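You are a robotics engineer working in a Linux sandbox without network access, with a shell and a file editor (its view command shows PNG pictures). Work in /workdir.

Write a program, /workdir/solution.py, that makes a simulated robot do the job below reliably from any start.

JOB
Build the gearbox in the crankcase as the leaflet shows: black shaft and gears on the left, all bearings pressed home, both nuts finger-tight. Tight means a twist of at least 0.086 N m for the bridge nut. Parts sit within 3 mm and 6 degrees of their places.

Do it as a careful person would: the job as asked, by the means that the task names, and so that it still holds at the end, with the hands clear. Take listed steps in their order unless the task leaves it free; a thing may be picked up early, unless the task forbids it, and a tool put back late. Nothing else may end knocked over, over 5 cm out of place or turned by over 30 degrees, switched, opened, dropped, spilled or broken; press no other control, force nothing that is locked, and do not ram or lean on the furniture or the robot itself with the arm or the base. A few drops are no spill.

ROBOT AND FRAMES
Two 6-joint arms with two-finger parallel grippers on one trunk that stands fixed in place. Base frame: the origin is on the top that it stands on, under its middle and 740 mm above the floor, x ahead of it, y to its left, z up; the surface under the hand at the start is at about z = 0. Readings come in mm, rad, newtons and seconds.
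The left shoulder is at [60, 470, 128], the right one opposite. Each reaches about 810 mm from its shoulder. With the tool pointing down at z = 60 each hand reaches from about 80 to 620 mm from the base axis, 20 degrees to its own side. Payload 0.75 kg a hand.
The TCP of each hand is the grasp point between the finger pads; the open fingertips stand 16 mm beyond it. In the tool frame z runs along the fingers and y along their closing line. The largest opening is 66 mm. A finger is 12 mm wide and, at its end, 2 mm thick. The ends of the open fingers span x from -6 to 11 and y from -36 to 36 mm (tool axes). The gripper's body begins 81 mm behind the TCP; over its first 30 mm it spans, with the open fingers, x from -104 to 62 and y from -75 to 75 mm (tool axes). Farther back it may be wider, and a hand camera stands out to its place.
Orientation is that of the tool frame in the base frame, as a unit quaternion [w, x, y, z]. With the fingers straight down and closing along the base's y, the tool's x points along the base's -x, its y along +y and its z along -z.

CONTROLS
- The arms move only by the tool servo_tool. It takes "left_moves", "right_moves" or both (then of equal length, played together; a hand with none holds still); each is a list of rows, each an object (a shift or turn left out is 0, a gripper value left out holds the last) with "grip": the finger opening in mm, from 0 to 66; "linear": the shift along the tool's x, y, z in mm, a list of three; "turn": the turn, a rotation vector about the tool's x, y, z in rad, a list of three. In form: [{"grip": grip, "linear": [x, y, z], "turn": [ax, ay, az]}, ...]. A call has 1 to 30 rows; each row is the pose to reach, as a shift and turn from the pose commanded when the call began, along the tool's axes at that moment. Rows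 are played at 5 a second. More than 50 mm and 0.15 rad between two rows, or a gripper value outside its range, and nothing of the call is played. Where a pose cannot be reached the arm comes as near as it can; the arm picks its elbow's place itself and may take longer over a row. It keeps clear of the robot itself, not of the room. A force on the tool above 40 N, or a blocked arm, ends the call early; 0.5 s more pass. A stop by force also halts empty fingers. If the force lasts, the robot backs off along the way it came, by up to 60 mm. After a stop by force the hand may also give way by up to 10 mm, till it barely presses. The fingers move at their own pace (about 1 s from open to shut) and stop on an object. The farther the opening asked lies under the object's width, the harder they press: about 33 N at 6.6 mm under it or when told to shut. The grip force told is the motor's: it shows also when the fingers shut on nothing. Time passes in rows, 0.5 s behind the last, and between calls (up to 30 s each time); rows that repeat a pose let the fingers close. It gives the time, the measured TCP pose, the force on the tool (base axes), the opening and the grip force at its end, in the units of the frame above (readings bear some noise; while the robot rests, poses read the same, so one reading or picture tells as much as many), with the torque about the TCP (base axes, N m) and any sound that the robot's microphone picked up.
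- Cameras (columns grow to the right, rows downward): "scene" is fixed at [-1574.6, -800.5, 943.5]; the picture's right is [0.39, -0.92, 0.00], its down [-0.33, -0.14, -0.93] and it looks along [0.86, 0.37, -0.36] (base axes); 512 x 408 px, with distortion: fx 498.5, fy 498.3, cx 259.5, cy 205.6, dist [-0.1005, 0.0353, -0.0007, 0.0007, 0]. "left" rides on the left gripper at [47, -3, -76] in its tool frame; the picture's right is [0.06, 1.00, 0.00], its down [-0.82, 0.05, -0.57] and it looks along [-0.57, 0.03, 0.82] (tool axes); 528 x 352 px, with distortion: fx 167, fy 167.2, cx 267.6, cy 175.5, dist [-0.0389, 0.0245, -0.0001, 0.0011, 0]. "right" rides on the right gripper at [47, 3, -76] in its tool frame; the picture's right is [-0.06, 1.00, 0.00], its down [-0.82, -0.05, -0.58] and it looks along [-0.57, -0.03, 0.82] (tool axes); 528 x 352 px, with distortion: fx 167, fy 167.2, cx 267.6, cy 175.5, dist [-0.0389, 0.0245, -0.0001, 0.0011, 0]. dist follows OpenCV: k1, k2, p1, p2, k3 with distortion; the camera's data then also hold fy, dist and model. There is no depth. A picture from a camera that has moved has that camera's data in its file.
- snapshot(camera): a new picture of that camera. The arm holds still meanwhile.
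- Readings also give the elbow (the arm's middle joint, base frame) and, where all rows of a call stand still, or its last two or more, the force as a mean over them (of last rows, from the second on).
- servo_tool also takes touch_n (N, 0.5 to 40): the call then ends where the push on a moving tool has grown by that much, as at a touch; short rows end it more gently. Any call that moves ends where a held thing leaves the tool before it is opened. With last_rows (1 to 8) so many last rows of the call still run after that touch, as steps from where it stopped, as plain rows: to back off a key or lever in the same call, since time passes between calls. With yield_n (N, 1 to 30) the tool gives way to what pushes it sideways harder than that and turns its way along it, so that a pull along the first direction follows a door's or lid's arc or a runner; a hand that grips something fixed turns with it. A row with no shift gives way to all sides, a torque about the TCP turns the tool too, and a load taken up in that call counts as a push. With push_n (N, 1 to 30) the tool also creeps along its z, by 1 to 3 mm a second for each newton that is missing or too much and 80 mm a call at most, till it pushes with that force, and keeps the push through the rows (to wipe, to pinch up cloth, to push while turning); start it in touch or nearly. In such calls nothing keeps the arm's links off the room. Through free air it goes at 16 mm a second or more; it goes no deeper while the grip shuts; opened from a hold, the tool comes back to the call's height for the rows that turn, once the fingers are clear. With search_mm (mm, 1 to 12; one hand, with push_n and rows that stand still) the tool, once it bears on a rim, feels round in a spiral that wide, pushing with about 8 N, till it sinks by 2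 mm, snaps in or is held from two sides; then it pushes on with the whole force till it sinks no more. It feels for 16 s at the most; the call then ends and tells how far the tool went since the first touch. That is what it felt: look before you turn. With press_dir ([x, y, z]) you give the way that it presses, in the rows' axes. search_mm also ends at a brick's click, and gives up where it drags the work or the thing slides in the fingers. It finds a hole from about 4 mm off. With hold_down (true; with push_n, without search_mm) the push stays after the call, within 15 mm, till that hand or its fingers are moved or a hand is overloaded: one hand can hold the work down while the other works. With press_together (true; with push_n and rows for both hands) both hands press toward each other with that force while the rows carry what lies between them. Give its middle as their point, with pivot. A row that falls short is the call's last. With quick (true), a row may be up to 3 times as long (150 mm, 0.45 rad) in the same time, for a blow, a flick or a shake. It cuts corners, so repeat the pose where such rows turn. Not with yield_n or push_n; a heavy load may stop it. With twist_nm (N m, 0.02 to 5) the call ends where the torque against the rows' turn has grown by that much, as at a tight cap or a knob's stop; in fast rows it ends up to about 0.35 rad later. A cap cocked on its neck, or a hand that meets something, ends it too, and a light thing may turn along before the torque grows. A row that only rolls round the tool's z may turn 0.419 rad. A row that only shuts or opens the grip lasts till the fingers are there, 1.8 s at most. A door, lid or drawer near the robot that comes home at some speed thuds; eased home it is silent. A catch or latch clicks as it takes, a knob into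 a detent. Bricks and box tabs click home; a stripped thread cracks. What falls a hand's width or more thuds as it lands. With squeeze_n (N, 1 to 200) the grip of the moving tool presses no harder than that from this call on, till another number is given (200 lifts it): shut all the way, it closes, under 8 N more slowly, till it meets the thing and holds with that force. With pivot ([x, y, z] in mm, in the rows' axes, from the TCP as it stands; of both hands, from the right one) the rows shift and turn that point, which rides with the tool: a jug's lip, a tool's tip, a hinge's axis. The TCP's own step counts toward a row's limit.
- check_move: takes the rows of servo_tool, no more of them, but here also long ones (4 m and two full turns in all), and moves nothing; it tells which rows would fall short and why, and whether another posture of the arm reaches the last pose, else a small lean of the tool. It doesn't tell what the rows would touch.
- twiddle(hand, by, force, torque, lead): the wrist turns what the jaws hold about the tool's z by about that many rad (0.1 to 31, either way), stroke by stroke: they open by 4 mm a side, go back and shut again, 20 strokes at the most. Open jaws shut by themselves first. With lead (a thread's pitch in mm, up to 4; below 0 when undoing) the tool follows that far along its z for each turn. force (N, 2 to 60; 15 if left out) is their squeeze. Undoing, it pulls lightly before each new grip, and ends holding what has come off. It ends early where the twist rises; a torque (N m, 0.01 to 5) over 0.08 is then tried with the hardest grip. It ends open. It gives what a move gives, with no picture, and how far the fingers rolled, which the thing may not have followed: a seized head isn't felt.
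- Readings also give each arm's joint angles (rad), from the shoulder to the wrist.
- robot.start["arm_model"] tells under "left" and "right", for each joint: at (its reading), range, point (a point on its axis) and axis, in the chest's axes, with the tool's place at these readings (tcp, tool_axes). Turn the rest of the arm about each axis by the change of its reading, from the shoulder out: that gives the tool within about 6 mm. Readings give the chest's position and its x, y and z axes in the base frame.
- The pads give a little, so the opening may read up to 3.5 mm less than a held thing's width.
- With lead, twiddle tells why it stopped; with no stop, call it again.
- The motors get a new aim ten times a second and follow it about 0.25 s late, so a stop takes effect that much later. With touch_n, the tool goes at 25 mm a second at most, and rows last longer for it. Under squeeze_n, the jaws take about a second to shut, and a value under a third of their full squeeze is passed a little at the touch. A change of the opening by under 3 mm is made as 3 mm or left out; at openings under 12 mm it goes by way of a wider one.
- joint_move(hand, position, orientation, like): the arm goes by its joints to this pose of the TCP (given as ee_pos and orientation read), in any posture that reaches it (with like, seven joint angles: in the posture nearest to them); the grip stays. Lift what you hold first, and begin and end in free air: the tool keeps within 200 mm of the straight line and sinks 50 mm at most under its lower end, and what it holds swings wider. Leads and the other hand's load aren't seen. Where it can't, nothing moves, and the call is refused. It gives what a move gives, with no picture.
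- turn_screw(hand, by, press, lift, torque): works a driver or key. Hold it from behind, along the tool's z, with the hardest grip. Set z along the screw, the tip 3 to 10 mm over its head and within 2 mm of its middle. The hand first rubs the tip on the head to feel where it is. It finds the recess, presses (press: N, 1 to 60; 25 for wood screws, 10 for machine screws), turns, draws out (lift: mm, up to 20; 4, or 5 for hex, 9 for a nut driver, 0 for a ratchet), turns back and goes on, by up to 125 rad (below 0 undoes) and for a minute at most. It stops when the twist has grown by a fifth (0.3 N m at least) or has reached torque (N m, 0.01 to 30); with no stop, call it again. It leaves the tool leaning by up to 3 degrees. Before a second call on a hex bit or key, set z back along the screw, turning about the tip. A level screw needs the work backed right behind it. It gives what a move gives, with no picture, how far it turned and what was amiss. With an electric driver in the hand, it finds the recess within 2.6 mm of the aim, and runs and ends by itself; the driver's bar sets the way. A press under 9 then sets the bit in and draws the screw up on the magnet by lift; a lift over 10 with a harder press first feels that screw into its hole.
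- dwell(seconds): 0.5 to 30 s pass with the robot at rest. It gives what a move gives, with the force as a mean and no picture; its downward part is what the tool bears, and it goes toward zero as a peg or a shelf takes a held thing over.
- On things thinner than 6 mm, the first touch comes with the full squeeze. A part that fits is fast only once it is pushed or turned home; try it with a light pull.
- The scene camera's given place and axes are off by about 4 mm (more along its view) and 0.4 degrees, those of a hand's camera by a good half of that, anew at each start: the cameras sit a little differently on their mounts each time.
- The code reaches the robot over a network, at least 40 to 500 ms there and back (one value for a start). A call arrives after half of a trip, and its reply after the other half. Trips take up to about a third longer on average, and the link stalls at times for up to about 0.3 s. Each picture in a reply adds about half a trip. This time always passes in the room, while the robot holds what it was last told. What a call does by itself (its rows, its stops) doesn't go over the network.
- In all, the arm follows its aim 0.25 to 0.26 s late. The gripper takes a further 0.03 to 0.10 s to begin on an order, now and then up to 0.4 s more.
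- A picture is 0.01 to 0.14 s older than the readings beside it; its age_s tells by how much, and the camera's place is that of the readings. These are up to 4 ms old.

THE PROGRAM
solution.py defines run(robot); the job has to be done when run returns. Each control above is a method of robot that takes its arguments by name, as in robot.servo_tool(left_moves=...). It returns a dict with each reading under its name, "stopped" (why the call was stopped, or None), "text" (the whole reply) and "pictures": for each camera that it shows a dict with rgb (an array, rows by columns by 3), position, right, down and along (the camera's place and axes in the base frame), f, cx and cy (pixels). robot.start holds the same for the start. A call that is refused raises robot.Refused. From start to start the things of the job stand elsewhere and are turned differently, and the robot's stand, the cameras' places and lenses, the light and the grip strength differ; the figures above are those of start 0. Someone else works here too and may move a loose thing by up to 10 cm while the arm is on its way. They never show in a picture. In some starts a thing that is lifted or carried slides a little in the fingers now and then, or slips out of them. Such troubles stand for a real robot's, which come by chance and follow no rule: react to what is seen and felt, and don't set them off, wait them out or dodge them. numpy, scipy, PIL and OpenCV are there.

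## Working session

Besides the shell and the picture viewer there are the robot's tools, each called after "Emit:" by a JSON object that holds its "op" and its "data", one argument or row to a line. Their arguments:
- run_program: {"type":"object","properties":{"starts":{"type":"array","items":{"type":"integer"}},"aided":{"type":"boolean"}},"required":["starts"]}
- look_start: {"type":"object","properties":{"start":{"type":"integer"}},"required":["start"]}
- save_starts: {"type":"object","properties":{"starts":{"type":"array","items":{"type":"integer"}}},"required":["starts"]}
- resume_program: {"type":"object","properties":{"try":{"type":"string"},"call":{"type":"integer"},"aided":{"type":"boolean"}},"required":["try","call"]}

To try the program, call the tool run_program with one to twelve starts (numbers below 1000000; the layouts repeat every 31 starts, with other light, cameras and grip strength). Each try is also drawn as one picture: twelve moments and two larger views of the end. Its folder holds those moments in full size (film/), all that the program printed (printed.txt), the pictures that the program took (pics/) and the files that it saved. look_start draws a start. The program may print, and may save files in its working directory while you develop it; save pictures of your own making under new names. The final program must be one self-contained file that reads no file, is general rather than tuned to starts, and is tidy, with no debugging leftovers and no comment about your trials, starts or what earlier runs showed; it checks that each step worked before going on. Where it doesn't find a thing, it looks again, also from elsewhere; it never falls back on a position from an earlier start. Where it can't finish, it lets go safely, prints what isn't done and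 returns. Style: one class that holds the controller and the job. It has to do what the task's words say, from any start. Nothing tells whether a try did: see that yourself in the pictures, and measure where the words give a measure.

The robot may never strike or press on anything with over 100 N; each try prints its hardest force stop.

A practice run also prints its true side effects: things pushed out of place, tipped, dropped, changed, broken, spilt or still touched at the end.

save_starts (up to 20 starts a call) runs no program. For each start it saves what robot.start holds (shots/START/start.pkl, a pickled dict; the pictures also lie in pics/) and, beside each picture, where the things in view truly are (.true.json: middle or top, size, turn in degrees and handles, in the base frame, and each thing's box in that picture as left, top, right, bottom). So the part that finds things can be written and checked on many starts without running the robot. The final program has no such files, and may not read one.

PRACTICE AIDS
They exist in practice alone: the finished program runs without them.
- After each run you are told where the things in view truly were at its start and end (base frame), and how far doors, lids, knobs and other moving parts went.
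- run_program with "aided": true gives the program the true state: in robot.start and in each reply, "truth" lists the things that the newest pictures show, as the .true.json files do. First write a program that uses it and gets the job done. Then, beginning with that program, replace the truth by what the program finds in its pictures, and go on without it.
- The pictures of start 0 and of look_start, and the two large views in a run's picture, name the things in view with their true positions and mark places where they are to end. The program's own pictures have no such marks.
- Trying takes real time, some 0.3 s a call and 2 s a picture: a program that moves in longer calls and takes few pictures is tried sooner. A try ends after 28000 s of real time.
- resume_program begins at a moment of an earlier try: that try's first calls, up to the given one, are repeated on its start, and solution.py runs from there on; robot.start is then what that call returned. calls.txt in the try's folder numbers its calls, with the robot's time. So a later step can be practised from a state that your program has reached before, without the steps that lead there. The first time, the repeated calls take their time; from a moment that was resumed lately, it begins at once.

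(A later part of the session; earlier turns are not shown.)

```bash
cd /workdir; cat src/52* src/55*
```

```text
    # Finding the parts.

    def sight_bench(self, view):
        """Puts up walls where the far side of the bench is hidden, as by the leaflet."""
        seen = in_sight(view, FAR_BENCH) & (np.linalg.norm(FAR_BENCH - view.camera[:3, 3], axis=2) < 500)
        self.far_bench += seen * (sample(view, tinted(view.colours, BENCH_TINT), FAR_BENCH) - .4)
        hidden = ndimage.binary_opening(self.far_bench <= 0, np.ones((4, 17)))
        fronts, self.walls = np.where(hidden.any(0), hidden.argmax(0), -9), []
        for run in np.split(np.arange(len(fronts)), np.flatnonzero(np.abs(np.diff(fronts)) > 3) + 1):
            if len(run) > 8 and fronts[run[0]] >= 0:
                x, y, _ = FAR_BENCH[fronts[run], run].T
                foot = pose((x.mean(), y.mean(), 0), turn(-Z * np.polyfit(y, x, 1)[0]) @ turn(Y * LEAFLET_LEAN))
                self.walls.append(solid(foot @ pose((22, 0, 310)), 5, 310, 55, np.ptp(y) + 5))

    def doubts(self, name, frame):
        """How often a part was thought to be in this place and was not."""
        return sum(dud == name and np.linalg.norm(middle(PARTS[name], frame) - place) < 10 for dud, place in self.duds)

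    def vacant(self, name, frame):
        """Whether a part could be in this place, which nothing else takes up."""
        return gaps_to(middle(PARTS[name], frame), self.solids(walls=False)) > 0 and not self.doubts(name, frame)

    def list_rings(self, view, names):
        """Enters those of these ringed parts that show in the view into the list; gives each with its pose as seen."""
        found = []
        for name, _, guess in rings_in(view, names, view.camera[:3, 3] * (1, 1, 0), min(300, 1.2 * view.camera[2, 3])):
            frame = measure(view, PARTS[name], [guess], FLAT)
            if frame is not None:
                alike = [thing for thing in self.loose(name) if np.linalg.norm(thing.frame[:3, 3] - frame[:3, 3]) < 25]
                if not alike and self.vacant(name, frame):
                    alike = [thing_of(name, frame)]
                    self.things += alike
                found += [(thing, frame) for thing in alike[:1]]
        return found

    def guesses(self, views, name, points):
        """Lists of (score, frame) for a part, the likelier ways for it to stand first, each with its spread."""
        kind = PARTS[name]
        if "shaft" in name:
            yield FLAT, [(.6, resting(kind, carry(board.frame, (x, 0, 0)) * (1, 1, 0) + BOARD_FOOT * Z))
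                         for board in self.loose("board") for x in (-BOARD_HOLE, BOARD_HOLE)]
        yield FLAT, shapes_in(views, kind, 0, points)
        if "shaft" in name:
            tilts = side_tilt(kind) - np.array([0, .25])
            yield ASKEW, [shape for tilt in tilts for shape in shapes_in(views, kind, tilt, points)]

    def list_shapes(self, views, name, points):
        """Enters the missing parts of that name into the list, if their silhouettes show on a grid of the bench.

        Gives the places where they show less clearly."""
        kind, fits = PARTS[name], []
        for spread, shapes in self.guesses(views, name, points):
            for score, frame in islice((shape for shape in distinct(kind, shapes) if self.vacant(name, shape[1])), 10):
                frame, share = agreement(views, kind, frame, spread)
                fits.append((share + score / 2, frame))
            fits.sort(key=lambda fit: -fit[0])
            for score, frame in fits:
                if score > kind.sure and self.missing(name) and self.vacant(name, frame):
                    self.things.append(thing_of(name, frame))
            if not self.missing(name):
                break
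        return [middle(kind, frame) * (1, 1, 0) for _, frame in distinct(kind, fits) if self.vacant(name, frame)]

    def loose(self, name):
        return [thing for thing in self.things if thing.name == name]

    def missing(self, name):
        return PARTS[name].count > sum(thing.name == name for thing in self.things + self.fitted)

    def forget(self, thing, dud=False):
        """Takes a thing off the list; the search for it will begin at its last place."""
        place = middle(PARTS[thing.name], thing.frame)
        self.things = [other for other in self.things if other is not thing]
        self.leads[thing.name] = [place * (1, 1, 0)]
        self.duds += [(thing.name, place)] * dud

    def look_at(self, point, swing=0.0, arms=None, height=155, lean=0.0, roll=0.0):
        """A view from over a point, from the side that swing chooses; None where no arm gets there."""
        for arm in arms or sorted(self.arms, key=lambda arm: np.linalg.norm(point - arm.shoulder)):
            x, y, _ = point - arm.shoulder
            for more, turned in ((0, 0), (.25, 0), (0, 1), (0, -1), (.5, 0), (.75, 0), (.5, -swing)):
                wrist = pose(axes=turn(X * roll) @ turn(-Z * (swing + turned)))
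                goal = tool_pose(point, np.arctan2(y, x), lean + more) @ wrist
                if self.travel(arm, goal @ pose(-Z * height / np.cos(lean + more)), grip=OPEN, room=10):
                    return self.look(arm)
        return None

    def look_round(self, point, heights):
        """Slantwise views of a point from all sides, from the first of the heights that has room.

        The crankshaft's hole is left out of them, since it looks like a black part."""
        views, arms = [], sorted(self.arms, key=lambda arm: np.linalg.norm(point - arm.shoulder))
        for yaw in np.arange(-2.5, 2.6, 1.25):
            for height, arm, lean in product(heights, arms, (.4, .2, 0, -.25)):
                if self.travel(arm, tool_pose(point, yaw, lean) @ pose(-Z * height), grip=OPEN, room=12):
                    views.append(self.sight_site(arm))
                    views[-1].clear &= clear_of(views[-1], [carry(self.case, circle(16) * CRANK_HOLE + CRANK)])
                    break
        return views

    def strays(self, name, point, half, heights, guesses=()):
        """The likeliest poses of a part within half of a point, however it lies there, as (score, frame)."""
        kind, views, fits = PARTS[name], self.look_round(point, heights), []
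        if len(views) > 1:
            found = strays_in(views, kind, point, half, self.solids(walls=False), posts_of(self.case))
            for score, frame in [*guesses, *islice(distinct(kind, found), 10)]:
                frame, share = agreement(views, kind, frame, ANYHOW)
                fits.append((share + score / 2, righted(kind, frame)))
        known = np.array([middle(PARTS[thing.name], thing.frame) for thing in self.things + self.fitted])
        return [(score, frame) for score, frame in distinct(kind, fits)
                if self.doubts(name, frame) < 3 and np.linalg.norm(known - middle(kind, frame), axis=1).min() > 6]

    def examine(self, name, guess):
        """Looks closely at where a part seems to be; gives it as it lies, or None."""
        kind = PARTS[name]
        fits = self.strays(name, middle(kind, guess), 18, np.array([70, 110, 150]) + kind.height / 2, [(.7, guess)])
        if not fits or fits[0][0] < kind.sure:
            return None
        frame = fits[0][1]
        centre, foot = middle(kind, frame), lowest(kind, frame)
        propped = clearance(carry_balls(frame, balls_of(kind)), self.solids(walls=False)) < 4
        if foot < 3 and tilt_of(frame) < (.15 if propped else .7):
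            return thing_of(name, resting(kind, centre * (1, 1, 0), heading(frame)))
        if np.linalg.norm((posts_of(self.case) - centre)[:, :2], axis=1).min() < 8:
            return thing_of(name, frame, rise=max(20, 140 - foot))
        return thing_of(name, frame, rise=55, slant=True) if foot > 20 else thing_of(name, frame)

    def scan(self, name, points, swings):
        """Looks from over these points for parts on the bench. Once the work has begun, they may have toppled."""
        views = []
        for point, swing in product(points, swings):
            view = self.missing(name) and self.look_at(point, swing)
            if view:
                views.append(view)
                self.sight_bench(view)
                self.list_rings(view, list(filter(self.missing, RINGED)))
                known = len(self.things)
                if not PARTS[name].rings:
                    self.list_shapes(views[-6:], name, grid(point, 260, MAP_STEP))
                if self.fitted:
                    self.things, fresh = self.things[:known], self.things[known:]
                    self.things += [self.examine(name, thing.frame) or thing for thing in fresh]

    def hunt(self, name, points):
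        """Looks round these points for parts that have fallen and lie anyhow."""
        for point in points:
            if self.missing(name):
                for score, frame in self.strays(name, point * (1, 1, 0) + RIM_Z * Z, 125, (140, 170))[:3]:
                    if score > .55 and self.missing(name):
                        thing = self.examine(name, frame)
                        self.things += [thing] if thing else []
                        self.duds += [] if thing else [(name, middle(PARTS[name], frame))]

    def compare(self, name):
        """Looks for a steel shaft in the crankcase, whose colour it has, by taking the survey's views anew."""
        pairs = [(view, self.look(view.arm)) for view in sorted(self.case_views, key=lambda view: view.arm.sign)
                 if self.travel(view.arm, true_tool(view.arm, view.angles), grip=OPEN, room=10)]
        kind, case = PARTS[name], case_solids(self.case)
        points = grid(carry(self.case, (45, 0, RIM_Z - 2)), 150, MAP_STEP)
        fitted = [body for thing in self.fitted for body in solids_of(PARTS[thing.name], thing.frame)]
        bare = (gaps_to(points - 18 * Z, case) < 4) & (gaps_to(points - 8 * Z, fitted) > 2)
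        for _, point, yaw in streaks_in(brightening(pairs, points) * bare, kind, points):
            frame = bedded(kind, point, yaw, case + fitted)
            if self.doubts(name, frame) < 2:
                self.things.append(thing_of(name, frame, rise=55, slant=True, vague=True))
                return

    def search(self, name):
        """Looks for the missing parts of that name, first where they are likely to be; tells whether all were found."""
        likely, crankcase = self.leads.get(name, []), carry(self.case, 45 * X)
        centre = likely[0] if self.fitted and likely else crankcase

        def bench(step):
            points = [point for point in grid((320, 0, 0), 680, step).reshape(-1, 3) if 70 < point[0] < 600]
            return sorted(points, key=lambda point: np.linalg.norm(point - centre))

        near = [point for point in likely if np.linalg.norm(point - crankcase) > 110] + [crankcase] * bool(likely)
        self.scan(name, likely, (.8, -.8, 2.2))
        if name == "output shaft" and self.fitted and self.missing(name):
            self.compare(name)
        self.hunt(name, near if self.fitted else [])
        self.scan(name, bench(170), (.8, -.8))
        self.hunt(name, ([] if self.fitted else near) + bench(225)[:2 if "shaft" in name else None])
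        return not self.missing(name)

    def take_stock(self, views):
        """Lists the parts without rings that show in these views of the whole bench."""
        for view in views:
            view.camera = true_camera(view.arm, view.angles)[0]
            self.sight_bench(view)
        self.case_views = sorted(views, key=lambda view: -merit(view, bolt_holes(self.case)).sum())[:12]
        bench = grid((350, 0, 0), 760, MAP_STEP)
        for name in SHAPED:
            self.leads[name] = self.list_shapes(views, name, bench[np.abs(bench[:, 0, 0] - 350) < 330])[:2]

    def explore(self):
        """Calibrates the arms and lists what lies on the bench."""
        self.take_stock([view for arm in self.arms for view in self.survey(arm)])

    # Choosing the arm and its grip.

    def best_grip(self, way, site, solids, width=None):
        """The cost and the yaw of the best way to hold a part at a site, and on its way out of there."""
        arm, kind, best = way.arm, PARTS[site.name], (np.inf, None)
        hand = hand_balls(width or opening(site))
        for yaw in np.arange(0, 2 * np.pi - .01, np.pi if kind.length or abs(site.frame[2, 2]) < .7 else np.pi / 12):
            goal, lift = grip_pose(kind, site.frame, yaw, way, site.floor)
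            if (carry(goal, BODY[:, :3])[:, 2] - BODY[:, 3]).min() < 8:
                continue
            out = way_out(site, goal)
            passing = [carry_balls(shifted(goal, out * up), hand) for up in np.arange(0, site.rise, 15)]
            gap = clearance(np.vstack(passing), solids)
            if site.slant and width is None:
                passing = [carry_balls(shifted(site.frame, out * up), balls_of(kind))
                           for up in np.arange(12, site.rise, 8)]
                gap = min(gap, clearance(np.vstack(passing), solids) + 3)
            lean = np.arccos(min(1, -goal[2, 2]))
            cost = 20 / (gap + .5) + way.upright * lean ** 2 + .1 * lift ** 2 if gap > 0 else np.inf
            if cost < best[0]:
                low, high = (joint_angles(arm, shifted(goal, out * up)) for up in (0, site.rise - lift))
                if low is not None and high is not None:
                    best = min(best, (cost + strain(arm, high), yaw), key=lambda entry: entry[0])
        return best

    def fittings(self, step, leans):
        """The ways to put a part in its place, cheapest first."""
        solids, found = self.solids(), []
        for arm, lean in product(self.arms, leans):
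            way = Record(arm=arm, lean=lean, depth=step.depth, upright=step.upright)
            cost, way.yaw = self.best_grip(way, step, solids)
            way.cost, way.upright = 2 * cost, 0
            if way.yaw is not None:
                found.append(way)
        if not found:
            raise Failure(f"the place of the {step.name} is out of reach")
        return sorted(found, key=lambda way: way.cost)

    def best_pick(self, site, ways, solids):
        """Of the ways to fit a part, the one that is best with picking it up at that site: cost, yaw, way."""
        best = (np.inf, None, None)
        for way in ways:
            if way.cost < best[0]:
                cost, yaw = self.best_grip(way, site, solids)
                best = min(best, (cost + way.cost, yaw, way), key=lambda entry: entry[0])
        return best

    def free_spots(self, thing, tilt, giver, taker):
        """Poses on the bench with room for a thing at that tilt, those that suit both arms first."""
        kind, solids, found = PARTS[thing.name], self.solids(thing), []
        balls = balls_of(kind)
        for point in grid((270, 0, 0), 420, 30).reshape(-1, 3):
            reaches = [np.linalg.norm((point - arm.shoulder)[:2]) for arm in (giver, taker)]
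            if 100 < point[0] < 450 and abs(point[1]) < 430 and 230 < min(reaches) and max(reaches) < 600:
                x, y, _ = point - giver.shoulder if toppled(thing) else taker.shoulder - point
                for yaw in np.arctan2(y, x) + np.array([0, .5, -.5] if kind.length or tilt else [0]):
                    frame = resting(kind, point, yaw, tilt)
                    gap = clearance(carry_balls(frame, balls), solids)
                    if gap > 12:
                        found.append((max(max(reaches), 380) + 2500 / min(gap, 60), frame))
        return [frame for _, frame in sorted(found, key=lambda entry: entry[0])]

    def best_spot(self, thing, lift, ways):
        """Where to set down a thing that is held that way, to be fitted in one of these if any: cost, yaw, spot.

        A shaft is laid on its side where the grip allows it.
        A toppled part is turned a good way back and will fall the rest."""
        solids, best, tried = self.solids(thing), (np.inf, None, None), 0
        sideways = (ways or abs(lift.lean) >= SIDE_LEAN) if "shaft" in thing.name else thing.frame[2, 2] < -.6
        tilt = side_tilt(PARTS[thing.name]) if sideways else .55 * toppled(thing)
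        for spot in self.free_spots(thing, tilt, lift.arm, (ways or [lift])[0].arm)[:60]:
            site = thing_of(thing.name, spot)
            cost, yaw = self.best_grip(lift, site, solids)
            if cost < best[0] - (ways[0].cost if ways else 0):
                cost += self.best_pick(site, ways, solids)[0] if ways else 0
                best = min(best, (cost, yaw, spot), key=lambda entry: entry[0])
            tried += best[0] < np.inf
            if tried > 10:
                break
        return best

    def lifts(self, site, depths, width=None):
        """The ways to get at a site with either arm and at any lean, cheapest first, as (cost, yaw, way)."""
        ways = [Record(arm=arm, lean=lean, depth=depth, upright=3)
                for arm, lean, depth in product(self.arms, LEANS, depths)]
        picks = [(*self.best_grip(way, site, self.solids(site), width), way) for way in ways]
        return sorted((pick for pick in picks if pick[0] < np.inf), key=lambda pick: pick[0])

    def relay(self, thing, ways):
        """Brings a thing to a free spot from which it can be fitted in one of these ways, or at least to some spot."""
        depths = np.add(PARTS[thing.name].depth, (0, 14, -10) if thing.slant and "shaft" in thing.name else (0,))
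        for onward, (_, yaw, lift) in product((ways, []), self.lifts(thing, depths)):
            _, down, spot = self.best_spot(thing, lift, onward)
            if spot is not None:
                self.take(thing, lift, yaw)
                self.put_down(lift.arm, spot, down)
                return
        self.drag(thing)
        raise Failure(f"the fingers could not get round the {thing.name}")

    def fetch(self, step):
        """Takes the step's part into the hand that is to fit it; gives the way to fit it."""
        if not self.search(step.name) and not self.loose(step.name):
            self.duds = []
            raise Failure(f"the {step.name} was not found", ATTEMPTS // 2)
        ways = self.fittings(step, step.leans)
        picks = [(*self.best_pick(thing, ways, self.solids(thing)), thing) for thing in self.loose(step.name)]
        cost, yaw, way, thing = min(picks, key=lambda pick: (lowest(PARTS[step.name], pick[3].frame) < 20, pick[0]))
        if toppled(thing) or thing.vague:
            self.relay(thing, ways * thing.vague)
            raise Failure(f"the {step.name} had to be laid down anew")
        if cost > ways[0].cost + step.relay:
            self.relay(thing, ways)
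            cost, yaw, way = self.best_pick(thing, ways, self.solids(thing))
        if way is None:
            raise Failure(f"the {step.name} lies awkwardly")
        self.take(thing, way, yaw)
        return way
```

```bash
cd /workdir; cat src/60* src/65* src/70*
```

```text
    # Picking up and carrying.

    def tool(self, arm):
        return true_tool(arm, arm.angles)

    def withdraw(self, arm, rise, way=Z, **options):
        self.steer(arm, shifted(self.tool(arm), way * rise), stride=12, **options)

    def take(self, thing, way, yaw):
        """Picks up a thing that is about where the list has it."""
        arm, kind = way.arm, PARTS[thing.name]
        depth, goal = kind.radius if lies(thing.frame) else way.depth, grip_pose(kind, thing.frame, yaw, way)[0]
        out, rise = way_out(thing, goal), max(thing.rise, depth + 15)
        if not self.travel(arm, shifted(goal, out * rise), grip=opening(thing)):
            raise Failure(f"the way to the {thing.name} is blocked")
        frame = measure(self.look(arm), kind, [shifted(thing.frame, shift) for shift in (0 * Z, *circle(6) * 4)], FLAT)
        if frame is not None and not thing.vague:
            thing.frame, goal = frame, grip_pose(kind, frame, yaw, way, thing.floor)[0]
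        elif not (thing.slant or toppled(thing)):
            self.forget(thing, dud=True)
            raise Failure(f"the {thing.name} is not where it was")
        far, near = np.arange(depth + 23, thing.rise - 15, 15)[::-1], np.linspace(depth + 2, 0, 2 + int(depth / 15))
        for height in (*far, depth + 8, *near):
            lag = self.lower(arm, shifted(goal, (out - Z) * height), height)
        for tolerance in (.8, 1.5, 1.5):
            lag = self.lower(arm, goal, 0) if abs(lag[2]) > tolerance else lag
        self.play(arm, [], grip=0, rest=3, squeeze_n=200)
        if -4.5 < arm.width - kind.width < 1.5 + 3 * toppled(thing):
            arm.load, arm.way, arm.held = thing, way, invert(self.tool(arm)) @ thing.frame
            arm.held[1, 3] = arm.midline
            self.withdraw(arm, thing.rise, out, **{"touch_n": 20} if thing.slant else {})
            if not thing.slant or self.tool(arm)[2, 3] > goal[2, 3] + thing.rise - 15:
                thing.floor, thing.rise, thing.slant = None, HOVER, False
                return
            self.steer(arm, goal, stride=12)
            self.unload(arm)
        self.play(arm, [], grip=opening(thing), rest=2)
        self.withdraw(arm, rise, out)
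        self.forget(thing, dud=True)
        raise Failure(f"the {thing.name} could not be picked up")

    def drag(self, thing):
        """Draws a thing towards the open, with the shut fingertips pressed on it."""
        kind, solids = PARTS[thing.name], self.solids(thing)
        centre, foot = middle(kind, thing.frame), lowest(kind, thing.frame)
        around = solids[solids[:, 14] - solids[:, 11] > foot + 3]
        shift = max(circle(16) * 25, key=lambda shift: gaps_to(centre + np.outer((.2, .5, 1), shift), around).sum())
        site = thing_of(thing.name, pose(centre + Z * (centre[2] - foot)), rise=55, slant=True)
        self.forget(thing, dud=True)
        for _, yaw, way in self.lifts(site, [0], SHUT)[:1]:
            arm, goal = way.arm, grip_pose(kind, site.frame, yaw, way)[0]
            out = way_out(site, goal)
            if self.travel(arm, shifted(goal, out * site.rise), grip=SHUT):
                arm.fix = pose()
                self.lower(arm, shifted(goal, (out - Z) * 30), 30)
                self.lower(arm, shifted(goal, (out - Z) * 8), 8)
                self.sink(arm, goal, (2, -2, -5, -8))
                self.shift(arm, shifted(self.tool(arm), shift), force=-4 * Z, stride=5, touch_n=15)
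                self.withdraw(arm, site.rise, out)

    def carrying(self, arm, frame, yaw):
        """The tool's pose, about at this yaw to the frame, that holds its load in the frame's place."""
        axis = DOWN @ arm.held[:3, 2]
        tool = pose(axes=turn(Z * yaw) @ turn(unit(np.cross(axis, Z) + 1e-9) * np.arccos(min(1, axis[2]))) @ DOWN)
        if PARTS[arm.load.name].length:
            tool = pose(axes=turn(-Z * wrap(heading(tool @ arm.held), np.pi))) @ tool
        return frame @ shifted(tool, -(tool @ arm.held)[:3, 3])

    def measure_load(self, arm, view):
        """Notes how the load sits in the fingers, where it may have swivelled or slid; tells whether it was seen."""
        kind, tool = PARTS[arm.load.name], view.camera @ invert(true_mount(arm))
        pads = tool @ pose((kind.pad, 0, TIP))
        frames = [shifted(pads @ pose(axes=turn(Y * swivel)) @ invert(pads) @ tool @ arm.held, -Z * slide)
                  for slide in (0, 4, 8) for swivel in (0, .25, -.25)]
        frame = measure(view, kind, frames, SHAFT_IN_HAND if "shaft" in arm.load.name else IN_HAND, pads)
        if frame is not None:
            arm.held = invert(tool) @ frame
            if kind.rings:
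                arm.midline = (arm.midline + arm.held[1, 3]) / 2
        return frame is not None

    def bring(self, arm, frame, rise, yaw):
        """Carries the load to that height over the frame's place, looks at it, and gives the tool's goal."""
        if not self.travel(arm, self.carrying(arm, shifted(frame, Z * rise), yaw)):
            raise Failure(f"the way of the {arm.load.name} is blocked")
        self.measure_load(arm, self.sight_site(arm))
        return self.carrying(arm, frame, yaw)

    def unload(self, arm):
        thing = arm.load
        thing.frame, arm.load, arm.tip = self.tool(arm) @ arm.held, None, TIP * Z
        return thing

    def let_go(self, arm, spare):
        """Opens the fingers by that much more than their load's width; gives the thing."""
        thing = self.unload(arm)
        self.play(arm, [], grip=min(OPEN, PARTS[thing.name].width + spare), rest=2)
        return thing

    def lose(self, arm):
        """After a slip: gives up the load. What the fingers have caught again is first lowered till it rests."""
        thing = self.unload(arm)
        self.forget(thing)
        if arm.width > 3:
            arm.fix, tool = pose(), self.tool(arm)
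            sunk = self.sink(arm, tool, -np.arange(3, min(40, tip_height(tool, arm.width)), 3))
            self.play(arm, [], grip=opening(thing), rest=2)
            self.withdraw(arm, 30 - sunk)
        return thing

    def put_down(self, arm, frame, yaw):
        """Sets the load down on the bench."""
        goal = self.bring(arm, frame, HOVER, yaw)
        arm.fix = pose()
        self.sink(arm, goal, (6, max(-.5, 1 - tip_height(goal, arm.width))))
        thing = self.let_go(arm, 12)
        thing.frame = shifted(frame, (thing.frame - frame)[:3, 3] * (1, 1, 0))
        self.withdraw(arm, HOVER)
        if thing.vague or tilt_of(frame) > .1 and "shaft" not in thing.name:
            self.forget(thing)

    def sight_site(self, arm):
        """Looks at the bolt holes from where the hand is, and notes the move that puts the arm's model right."""
        view = self.look(arm)
        rays, believed = track_bolt_holes(view, self.case, 4), view.camera
        if len(rays) >= 2:
            view.camera, _ = refine_camera(view, np.array(list(rays.values())), bolt_holes(self.case)[list(rays)],
                                           [1] * 3 + [.003] * 3)
        arm.fix = believed @ invert(view.camera)
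        return view

    def sink(self, arm, goal, heights, turning=()):
        """Comes down through these heights over the goal till something is in the way; gives the height reached.

        At the heights for turning, the hand turns to and fro, so that splines find each other."""
        height = lag = 0
        for height in heights:
            for _ in range(3):
                lag = self.lower(arm, arm.fix @ goal, height)[2]
                if lag < LAG or arm.force[2] > BEARING:
                    break
            if height in turning:
                before = self.tool(arm)[2, 3]
                self.roll(arm, .6, -.6, 0, pace=.11)
                lag += self.tool(arm)[2, 3] - before
            if lag > LAG:
                break
        return height + lag

    def push(self, arm, goal, force):
        """Presses straight down at the goal, slowly harder till something snaps, and lifts off."""
        goal = arm.fix @ goal
        self.lower(arm, goal, 6, 1.5)
        angles = self.reach(arm, goal)
        tool, axes, points = chain(arm, angles)
        load = -twists(axes, points, carry(tool, arm.tip))[2] / STIFFNESS
        start = arm.command + angles - arm.angles
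        for level in np.arange(0, force - 1, 5):
            stopped = self.play(arm, [start + load * (level + more) for more in (2.5, 5)], rest=2)
            if stopped or self.snapped:
                break
        self.shift(arm, shifted(goal, 10 * Z), via=[] if stopped else [start], stride=10)

    # Fitting the parts.

    def insert(self, way, step):
        """Lowers the load into its place. On a rim it tries again a little aside, on teeth a little turned.

        A load that has swivelled far in the fingers needs a new grip."""
        arm, kind, height = way.arm, PARTS[step.name], step.rise
        self.bring(arm, step.frame, step.rise, way.yaw)
        splines, first = SPLINES if step.name == "sprocket" else [], arm.held
        for x, y in np.multiply(PROBES, step.probe):
            centred = self.carrying(arm, step.frame, way.yaw)
            goal = shifted(centred, (x * np.cross(centred[:3, 1], Z) + y * centred[:3, 1]) * (1, 1, 0))
            arm.tip = carry(arm.held, -Z * kind.height)
            release = max(step.release, (step.floor or 0) + .4 - tip_height(goal, kind.width))
            heights = np.r_[np.arange(step.entry + 12, height, 13)[::-1], step.entry + np.array([7, 2.5, -.5])]
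            heights = np.r_[heights, splines if len(splines) else (step.entry - 3, step.entry - 6)]
            heights = np.r_[heights, [height for height in (42, 33, 24, 15, 11.5, 9, 5) if height < heights[-1] - 2]]
            heights = np.r_[heights[heights > release + 1.5], release]
            height = self.sink(arm, goal, heights, splines)
            if np.hypot(x, y) > 2 and release + step.slack < height < step.entry - 1.5:
                goal, height = centred, self.sink(arm, centred, np.r_[height, heights[heights < height]])
            for twist in TWISTS:
                if not release + step.slack < height < step.mesh:
                    break
                self.withdraw(arm, 3)
                turned = step.frame @ pose(axes=turn(Z * twist)) @ invert(step.frame) @ goal
                height = self.sink(arm, turned, heights[heights < height + 2])
            if height < release + step.slack and self.sits_level(arm):
                return
            rise = max(6, step.entry + 15 - height)
            self.withdraw(arm, rise)
            self.measure_load(arm, self.sight_site(arm))
            height += rise
            if tilt_of(invert(first) @ arm.held) > (.07 if step.floor else .25):
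                break
        self.withdraw(arm, max(0, step.rise - height))
        raise Failure(f"the {step.name} does not go in")

    def sits_level(self, arm):
        """Whether the load is still level; one that has met something off its middle swivels between the fingers."""
        kind = PARTS[arm.load.name]
        if not (kind.rings or kind.length) or not self.measure_load(arm, self.sight_site(arm)):
            return True
        return tilt_of(self.tool(arm) @ arm.held) < (.035 if kind.length else .17)

    def inspect(self, arm, step):
        """The pose of the step's part against its place, if it shows on its axis there or has stuck somewhat higher."""
        level = [shifted(step.frame, Z * up) for up in np.arange(0, min(step.entry, 45) + 3, 4)]
        frame, share = best_fit([self.sight_site(arm)], PARTS[step.name], level, ASKEW if step.floor else ON_AXIS)
        return offset_of(step, frame) if share > PARTS[step.name].proof else None

    def check(self, step):
        """The same, once two views from different sides agree on it. Shafts are looked at slantwise."""
        offsets, height = [], max(step.rise + 10, 165 - step.frame[2, 3])
        for swing in (.9, -.9, 0, 2.0, -2.0):
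            view = self.look_at(step.frame[:3, 3], swing, height=height, lean=.35 * ("shaft" in step.name))
            offset = view and self.inspect(view.arm, step)
            if offset is not None:
                if any(abs(offset[2, 3] - other[2, 3]) < 3 for other in offsets):
                    return offset
                offsets.append(offset)
        return None

    def review(self, arm, step):
        """The same for a part that the hand has just left; one view will do if it shows the part home."""
        offset = None if "shaft" in step.name else self.inspect(arm, step)
        if offset is None or not (PARTS[step.name].rings or offset[2, 3] < 1.5):
            offset = self.check(step)
        if offset is None:
            raise Failure(f"the {step.name} does not show in its place")
        return offset

    def press(self, step, offset, force):
        """Presses a part down with both fingertips, one of them on its high side. Gives its new offset."""
        kind, way = PARTS[step.name], self.fittings(step, [0])[0]
        arm, yaw = way.arm, way.yaw
        if tilt_of(offset) > .08 and not kind.length:
            yaw += wrap(np.arctan2(offset[1, 2], offset[0, 2]) + np.pi / 2 - yaw, np.pi)
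        goal = grip_pose(kind, shifted(step.frame, Z * max(offset[2, 3], 0)), yaw, Record(depth=0, lean=0))[0]
        width = SHUT if "shaft" in step.name else np.clip(kind.width - 10, 18, 26)
        if self.travel(arm, shifted(goal, Z * 25), grip=width):
            self.sight_site(arm)
            self.push(arm, goal, force)
            self.withdraw(arm, 15)
        return self.review(arm, step)

    def tighten(self, step, offset):
        """Runs a nut down its stud, stroke by stroke, till it twice withstands the torque. Gives its new offset."""
        kind, way, stops = PARTS[step.name], self.fittings(step, [0])[0], 0
        arm, top, goal = way.arm, np.clip(offset[2, 3], 0, 8), grip_pose(kind, step.frame, way.yaw, way)[0]
        goal = goal @ pose(axes=turn(-Z * (STROKE / 2 + arm.sense * self.reach(arm, goal)[5])))
        if not self.travel(arm, shifted(goal, Z * (top + 25)), grip=opening(step)):
            raise Failure("the way to the nut is blocked")
        self.sight_site(arm)
        self.lower(arm, arm.fix @ goal, top + 14, top + 7, top + 2)
        for _ in range(14):
            start, seated = arm.command[5], top < .1
            for _ in range(4):
                if np.linalg.norm(self.lower(arm, arm.fix @ goal, top)) < 1.3:
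                    break
            self.play(arm, [], grip=0, rest=3, squeeze_n=200 if seated else 20)
            if arm.width < kind.width - 4:
                break
            stroke, pace, torque = (2.5, .1, TORQUE) if seated else (STROKE, .4, TORQUE / 2)
            stopped = self.roll(arm, stroke, pace=pace, twist_nm=torque)
            stops = stops + 1 if stopped and "torque" in stopped and seated else 0
            top = 0 if stopped else max(0, top - STROKE * PITCH / 2 / np.pi)
            self.play(arm, [], grip=opening(step), rest=2)
            if stops == 2:
                break
            self.roll(arm, (start - arm.command[5]) * arm.sense)
        self.play(arm, [], grip=opening(step), rest=2)
        self.withdraw(arm, 25)
        if stops < 2:
            raise Failure("the nut does not tighten")
        return self.review(arm, step)

    def set_in(self, step):
        """Fetches the step's part, puts it in and lets go. Gives its offset."""
        step.begun = False
        way = self.fetch(step)
        arm, step.begun, self.snapped = way.arm, True, False
        self.insert(way, step)
        self.forget(self.let_go(arm, 4 if step.floor else 7))
        self.withdraw(arm, max(step.depth + 15, step.rise - PARTS[step.name].height))
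        return self.review(arm, step)

    def trace(self, step):
        """Finds out where the step's part has got to; gives its offset if that is its place or the way into it."""
        offset = self.check(step)
        if offset is None:
            self.search(step.name)
            for thing in self.loose(step.name):
                if offset_of(step, thing.frame) is not None:
                    self.forget(thing)
                    return offset_of(step, thing.frame)
        return offset

    def fit(self, step):
        """Does one step of the leaflet, or what is left of it, and checks it."""
        offset = self.trace(step) if step.begun and self.missing(step.name) else None
        if offset is None:
            offset = self.set_in(step)
        if offset[2, 3] > step.stuck or tilt_of(offset) > step.askew:
            self.things.append(thing_of(step.name, step.frame @ offset, step.floor, max(20, step.rise - offset[2, 3])))
            raise Failure(f"the {step.name} has stuck on its way in")
        if step.name == "nut":
            offset = self.tighten(step, offset)
        elif step.floor:
            for force in (35, 45):
                offset = offset if self.snapped else self.press(step, offset, force)
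            if not self.snapped:
                raise Failure(f"the {step.name} does not snap home")
        elif offset[2, 3] > 1.5 or tilt_of(offset) > .08:
            offset = self.press(step, offset, 15)
        if offset[2, 3] > 3.5:
            raise Failure(f"the {step.name} is not in its place")
        self.fitted.append(thing_of(step.name, step.frame))

    # The job.

    def recover(self):
        """After a step that failed: sets down what a hand still holds."""
        for arm in self.arms:
            if arm.load:
                _, yaw, spot = self.best_spot(arm.load, arm.way, [])
                if spot is None:
                    self.lose(arm)
                else:
                    self.put_down(arm, spot, yaw)

    def clear_fallen(self, step):
        """Lays a shaft that lies on its side where it is easy to take, since it may hide or pin another part."""
        for thing in self.loose(step.name):
            if lies(thing.frame):
                place = thing.frame[:3, 3] * (1, 1, 0)
                self.relay(thing, self.fittings(step, step.leans))
                view = self.look_at(place)
                if view:
                    self.list_rings(view, list(filter(self.missing, RINGED)))

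    def attempt(self, action, *arguments):
        """Tries an action again and again, with empty hands; tells whether it worked."""
        used = 0
        while used < ATTEMPTS:
            try:
                self.recover()
                action(*arguments)
                return True
            except (Failure, self.robot.Refused) as failure:
                used += getattr(failure, "weight", 1)
                print(f"Trouble: {failure}.")
        return False

    def lay_out(self, steps):
        """Makes sure that every part is on the list before the first one is fitted."""
        for step in steps:
            step.frame = self.case @ step.place
        for step in steps:
            if "shaft" in step.name:
                self.search(step.name)
                self.attempt(self.clear_fallen, step)
        for name in dict.fromkeys(step.name for step in steps):
            self.search(name)

    def retire(self):
        for arm in self.arms:
            self.park(arm)

    def run(self):
        steps = leaflet_steps()
        if self.attempt(self.explore) and self.attempt(self.lay_out, steps):
            while steps and self.attempt(self.fit, steps[0]):
                steps.pop(0)
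        self.attempt(self.retire)
        print(f"Not fitted: {', '.join(step.name for step in steps)}." if steps else "The gearbox is built.")


def run(robot):
    Gearbox(robot).run()
```

```bash
cd /workdir; cat t_b4.py; cat inj2.py; cat dev.py; cat ed.py; cat vw.py | head -80
```

```text
from vw import *
import gearbox,sys
kind=PARTS['output shaft']
def job_at(run,n):
    f=[f for f in sorted(glob.glob(f'/workdir/runs/{run}/state_*.pkl')) if int(f[-8:-4])<=n][-1]
    job=Gearbox.__new__(Gearbox); job.__dict__.update(pickle.load(open(f,'rb'))[1]); job.things=[t for t in job.things if t.name!='output shaft']; return job
CASES=[('059_start130',250,256,(330,-330)),('059_start125',267,271,(155,-60))]
import re
for s in(126,128,131):
    L=open(f'runs/059_start{s}/log.txt').read(); n=int(re.search(r'(\d+) t=\d+ FAILURE the output shaft had to be',L).group(1)); p=re.findall(r'put_down \w+ output shaft \[(.*?)\]',L[:L.index('FAILURE the output shaft had to be')])[-1]
    CASES.append((f'059_start{s}',n+1,n+9,tuple(float(x) for x in p.split()[:2])))
E0=EDGE_AXES.copy()
if __name__=='__main__':
  for run,lo,hi,P in CASES:
    vs=views(run,lo,hi)[:3]; job=job_at(run,lo); print(run,[v.n for v in vs],P,[t for t in vs[-1].truth if 'output' in t['name']][0]['centre'])
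    shapes=[sh for t in side_tilt(kind)-np.array([0,.25]) for sh in shapes_in(vs,kind,t,grid((*P,0),260,MAP_STEP))]
    for sc,f in islice((sh for sh in distinct(kind,shapes) if job.vacant('output shaft',sh[1])),5):
        out='   %.2f %s tilt %3.0f yaw %4.0f gap %5.1f'%(sc,middle(kind,f),np.degrees(tilt_of(f)),np.degrees(np.arctan2(f[1,2],f[0,2])),clearance(carry_balls(f,balls_of(kind)),job.solids(walls=False)))
        for w in(1,.5,.2):
            gearbox.EDGE_AXES=E0*np.float32([w,1,1]); g,sh=agreement(vs,kind,f,ASKEW); out+=' | %.2f z%.0f t%.0f'%(sh,middle(kind,g)[2],np.degrees(tilt_of(g)))
        print(out)
"""dev only: lets parts fall out of the moving hand on their way over the crankcase."""
from dev import *
class Inj(Dev):
    armed=None; plan=None; extra=0; stop_after=None
    def call(s,control,**k):
        if s.armed and control=='servo_tool':
            arm=s.armed; key=arm.side+'_moves'
            if key in k and arm.load:
                rows=k[key]; base=chain(arm,arm.command)[0]; fix=s.tool(arm)@invert(chain(arm,arm.angles)[0])
                P=np.array([carry(fix@base,r.get('linear',[0,0,0])) for r in rows]); d=np.linalg.norm((P-s.aim)[:,:2],axis=1)
                ok=np.flatnonzero(d<s.dist)
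                if len(ok) and len(rows)>1:
                    s.armed=None; i=max(0,int(ok[0])-1); w=float(min(66,arm.width+8)); part=[dict(r,grip=w) for r in rows[i:i+3]]
                    k[key]=rows[:i][-21:]+part+[dict(part[-1])]+[dict(part[-1],grip=0.)]*4
                    name=arm.load.name; Dev.call(s,control,**k); s.L('INJECTED',name,'at',P[i]-s.case[:3,3]); return 'lost'
        return Dev.call(s,control,**k)
    def insert(s,way,step):
        if s.plan is None:
            s.rng=np.random.default_rng(int(os.getcwd().split('start')[-1]))
            s.plan=[('output shaft',-21)]+[(st.name,round(st.place[1,3])) for st in s.rng.choice([t for t in leaflet_steps() if t.name!='output shaft'],s.extra,replace=False)]; s.L('PLAN',s.plan)
        key=(step.name,round(step.place[1,3]))
        if key in s.plan:
            s.plan.remove(key); s.armed=way.arm; s.aim=step.frame[:3,3]; s.dist=s.rng.choice([15,35,55,75])
        try: Dev.insert(s,way,step)
        finally: s.armed=None
    def attempt(s,action,*a):
        ok=Dev.attempt(s,action,*a)
        if action.__name__=='fit' and a[0].name==s.stop_after: raise SystemExit('stop')
        return ok
class Collect(Inj):
    def trace(s,step):
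        if step.name!='output shaft': return Inj.trace(s,step)
        save(s,'drop'); pairs=[]
        for old in s.case_views:
            if s.travel(old.arm,true_tool(old.arm,old.angles),grip=OPEN,room=10):
                v=s.look(old.arm); pairs.append((old,v))
        slim=lambda v: type(v)(**dict(v.__dict__,rgb=v.rgb.astype(np.uint8),colours=None))
        pickle.dump(([(slim(a),slim(b)) for a,b in pairs],s.case,s.robot.truth),open('pairs.pkl','wb')); s.L('PAIRS',len(pairs),truth(s,step.name))
        raise SystemExit('collected')
class Shafts(Inj):
    def insert(s,way,step):
        if s.plan is None: s.rng=np.random.default_rng(int(os.getcwd().split('start')[-1])); s.plan=[('output shaft',-21),('main shaft',21)]
        Inj.insert(s,way,step)
    def compare(s,name):
        n=s.robot.n; Gearbox.compare(s,name); s.L('  compare',n,[fdesc(name,t.frame) for t in s.loose(name)],'TRUE',truth(s,name))
    def drag(s,thing):
        s.L('  drag',fdesc(thing.name,thing.frame)); Gearbox.drag(s,thing)
"""dev wrapper for whole runs: logs, keeps views, saves a state before each attempt; can resume."""
import sys,glob,traceback
from devrun import *
from gearbox import *
import gearbox
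np.set_printoptions(precision=1)
TN={'large bearing':'large bearing','small bearing':'small bearing','spacer':'brass spacer','white gear':'white ringed silver gear','sprocket':'front sprocket','nut':'bridge nut','bridge':'bearing bridge','main shaft':'main shaft','output shaft':'output shaft','board':'board'}
for c in('red','yellow','blue'):
    for b in('silver','black'): TN[f'{c} {b} gear']=f'{c} ringed {b} gear'
def truth(job,name): return [(t['centre'],t.get('tilt'),t.get('yaw')) for t in (job.robot.truth or []) if TN[name] in t['name']]
def fdesc(name,f): return '%s %s tilt %.0f yaw %.0f'%(name,middle(PARTS[name],f).round(1),np.degrees(np.arccos(min(1,f[2,2]))),np.degrees(np.arctan2(f[1,2],f[0,2]) if lies(f) else heading(f)))
class Dev(Gearbox):
    verbose=False; resumed=False
    cap=2500
    def call(s,*a,**k):
        if s.robot.t>s.cap: raise SystemExit('time cap')
        return Gearbox.call(s,*a,**k)
    def L(s,*a): log(s.robot.n,'t=%.0f'%s.robot.t,*a)
    def explore(s):
        if s.resumed: return
        t=time.process_time(); Gearbox.explore(s); s.L('EXPLORED cpu %.0f'%(time.process_time()-t),'case',s.case[:3,3],'missing',[k for k in PARTS if s.missing(k)])
        for t in s.things: log('    ',fdesc(t.name,t.frame))
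    def lay_out(s,steps):
        if s.resumed:
            for step in steps: step.frame=s.case@step.place
        else: Gearbox.lay_out(s,steps)
    def attempt(s,action,*a):
        if action.__name__ not in('fit','clear_fallen'): return Gearbox.attempt(s,action,*a)
        step=a[0]; key=(action.__name__,step.name,round(step.place[1,3]))
        s.__dict__.setdefault('done_keys',[])
        if key in s.done_keys: return True
        def logged(step):
            t=time.process_time(); s.L('BEGIN',*key)
            try: action(step)
            except Failure as f: s.L('FAILURE',f,truth(s,step.name)); raise
            s.L('OK',*key,'cpu %.0f'%(time.process_time()-t),truth(s,step.name) if key[0]=='fit' else '')
        save(s,str(key)); ok=Gearbox.attempt(s,logged,step)
        if ok: s.done_keys.append(key)
        return ok
    def strays(s,name,point,half,*a,**k):
        n=s.robot.n; t=time.process_time(); r=Gearbox.strays(s,name,point,half,*a,**k)
        s.L('  strays',n,name,point,half,'cpu %.0f'%(time.process_time()-t),' ; '.join('%.2f %s'%(sc,fdesc(name,f)[len(name):]) for sc,f in r[:3]),'TRUE',truth(s,name)); return r
    def scan(s,name,points,swings):
        if s.missing(name): s.L('  scan',name,len(points))
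        Gearbox.scan(s,name,points,swings)
    def take(s,thing,way,yaw):
        s.L('take',way.arm.side,fdesc(thing.name,thing.frame),'grip yaw %.2f lean %.2f'%(wrap(yaw),way.lean)); Gearbox.take(s,thing,way,yaw); s.L('  width %.1f'%way.arm.width)
    def put_down(s,arm,frame,yaw):
        s.L('put_down',arm.side,fdesc(arm.load.name,frame)); Gearbox.put_down(s,arm,frame,yaw)
    def measure_load(s,a,v):
        old=a.held; ok=Gearbox.measure_load(s,a,v); h=a.held
        s.L('  held',*((h[:3,3]-old[:3,3],np.degrees(turn_vector(h[:3,:3]@old[:3,:3].T))) if ok else ('NOT SEEN',)),'mid',middle(PARTS[a.load.name],invert(a.fix)@s.tool(a)@h)-s.case[:3,3],truth(s,a.load.name)); return ok
    def sink(s,arm,goal,heights,*a):
        h=Gearbox.sink(s,arm,goal,heights,*a); s.L('  sink to %.1f of %.1f'%(h,heights[-1] if len(heights) else 0),arm.force,carry(s.tool(arm),arm.tip)[:2]-carry(arm.fix@goal,arm.tip)[:2]); return h
    def push(s,arm,goal,force):
        Gearbox.push(s,arm,goal,force); s.L('  push',arm.side,force,'snapped',s.snapped)
    def roll(s,arm,angle,*a,**k):
        a0=arm.angles[5]; r=Gearbox.roll(s,arm,angle,*a,**k); s.L('  roll %.2f got %.2f'%(angle,(arm.angles[5]-a0)*arm.sense),k,'w %.1f'%arm.width,'F',arm.force,'tq',s.reply[arm.side+'_torque'],s.tool(arm)[:3,3]-s.case[:3,3],truth(s,'nut')); return r
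    def inspect(s,arm,step,*a,**k):
        f=Gearbox.inspect(s,arm,step,*a,**k); s.L('  inspect',None if f is None else (f[:3,3],'tilt %.0f'%np.degrees(tilt_of(f))));return f
    def look_at(s,point,*a,**k):
        v=Gearbox.look_at(s,point,*a,**k); hasattr(s,'done_keys') and s.L('  look_at',point,v and v.arm.side); return v
    def travel(s,arm,goal,*a,**k):
        ok=Gearbox.travel(s,arm,goal,*a,**k)
        if not ok and 'room' not in k: s.L('  travel FAILED',arm.side,goal[:3,3],arm.force)
        return ok
def go(robot,state=None,cls=Dev,**attrs):
    if state: job=load(cls,robot,'/workdir/runs/'+state); job.resumed=True; [setattr(a,'sense',np.sign(a.axes[5]@a.tool[:3,2])) for a in job.arms]
    else: job=cls(Proxy(robot))
    job.__dict__.update(attrs); keep_views(job)
    try: job.run()
    except (Exception,SystemExit): log(traceback.format_exc()); print(traceback.format_exc()[-600:])
    job.L('END'); save(job,'end'); return job
def sub(p,a,b,n=1):
    s=open(p).read(); assert a in s,(p,a); open(p,'w').write(s.replace(a,b) if n==0 else s.replace(a,b,n))
def cut(p,a,b,new):
    s=open(p).read(); i=s.index(a); j=len(s) if b is None else s.index(b,i); open(p,'w').write(s[:i]+new+s[j:])
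N='/workdir/src/52_finding.py'
H,G,P,S,V,M,R,U,L,D,F,J=['/workdir/src/'+f for f in '10_head.py 20_geometry.py 22_parts.py 25_solids.py 30_vision.py 40_motion.py 45_routes.py 50_survey.py 55_planning.py 60_handling.py 65_fitting.py 70_job.py'.split()]
import glob as _g
def _f(a):
    fs=[f for f in sorted(_g.glob('/workdir/src/*.py')) if a in open(f).read()]
    if len(fs)!=1 or open(fs[0]).read().count(a)!=1: print('ANCHOR PROBLEM',len(fs),repr(a[:70])); return None
    return fs[0]
def rep(a,b):
    f=_f(a); f and sub(f,a,b)
def span(a,b,new):
    f=_f(a)
    if f:
        try: cut(f,a,b,new)
        except ValueError: print('END PROBLEM',repr(b))
import pickle,glob,numpy as np,cv2
from gearbox import *
from mont import mont
np.set_printoptions(linewidth=200,suppress=True,precision=2)
def getv(f):
    d=pickle.load(open(f,'rb')); v=Record(**d); v.img=v.rgb; v.rgb=v.rgb.astype(np.float32); v.colours=against_bench(v.rgb); v.clear=clear_of_fingers(v)
    if 'screens' not in d: v.screens=np.array([solid(pose(600*Z),50,600)]+([] if v.case is None else [solid(v.case@pose((0,s,t)),r,t) for s in(STUD_Y,-STUD_Y) for r,t in((10,100),(4,124))]))
    return v
def views(run,lo=0,hi=9999): return [getv(f) for f in sorted(glob.glob(f'/workdir/runs/{run}/views/*.pkl')) if lo<=int(f[-8:-4])<=hi]
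def show(vs,cols=3,scale=1,crop=None,out='/workdir/v/a.png'): mont([v.img for v in vs],out,cols=cols,scale=scale,rot=True,crop=crop,labels=[str(v.n) for v in vs])
if __name__=='__main__':
    import sys
    a=sys.argv; vs=views(a[1],int(a[2]),int(a[3])); mode=a[4] if len(a)>4 else ''
    if mode=='z': show(vs,cols=4,scale=1.9,crop=(165,60,365,250))
    elif mode=='s': show(vs,cols=4,scale=.72)
    else: show(vs)
    print([v.n for v in vs])
def fixed(v,spread=(1,1,1,.003,.003,.003)):
    rays=track_bolt_holes(v,v.case,4)
    if len(rays)>=2: v.camera,miss=refine_camera(v,np.array(list(rays.values())),bolt_holes(v.case)[list(rays)],list(spread))
    return len(rays)
def overlay(v,pts,S=4,half=45,gamma=.7,centre=None,others=()):
    px=project(v,pts); c=np.rint((px.min(0)+px.max(0))/2 if centre is None else centre).astype(int)
    M=np.float32([[S,0,(half-c[0])*S],[0,S,(half-c[1])*S]])
    im=cv2.warpAffine((255*(v.rgb/255)**gamma).astype(np.uint8),M,(2*half*S,2*half*S),flags=cv2.INTER_CUBIC)
    for P,col in [(pts,(255,0,255))]+list(others):
        for p in (project(v,P)-c+half)*S: cv2.circle(im,tuple(int(x) for x in np.rint(p)),1,col,-1)
    im=np.ascontiguousarray(im[::-1,::-1]); cv2.putText(im,str(v.n),(3,14),0,.5,(255,0,255)); return im
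def sheet(ims,cols=4,out='/workdir/v/a.png'):
    ims=list(ims); ims+=[np.zeros_like(ims[0])]*(-len(ims)%cols)
    cv2.imwrite(out,np.vstack([np.hstack(ims[i:i+cols]) for i in range(0,len(ims),cols)])[...,::-1])
```

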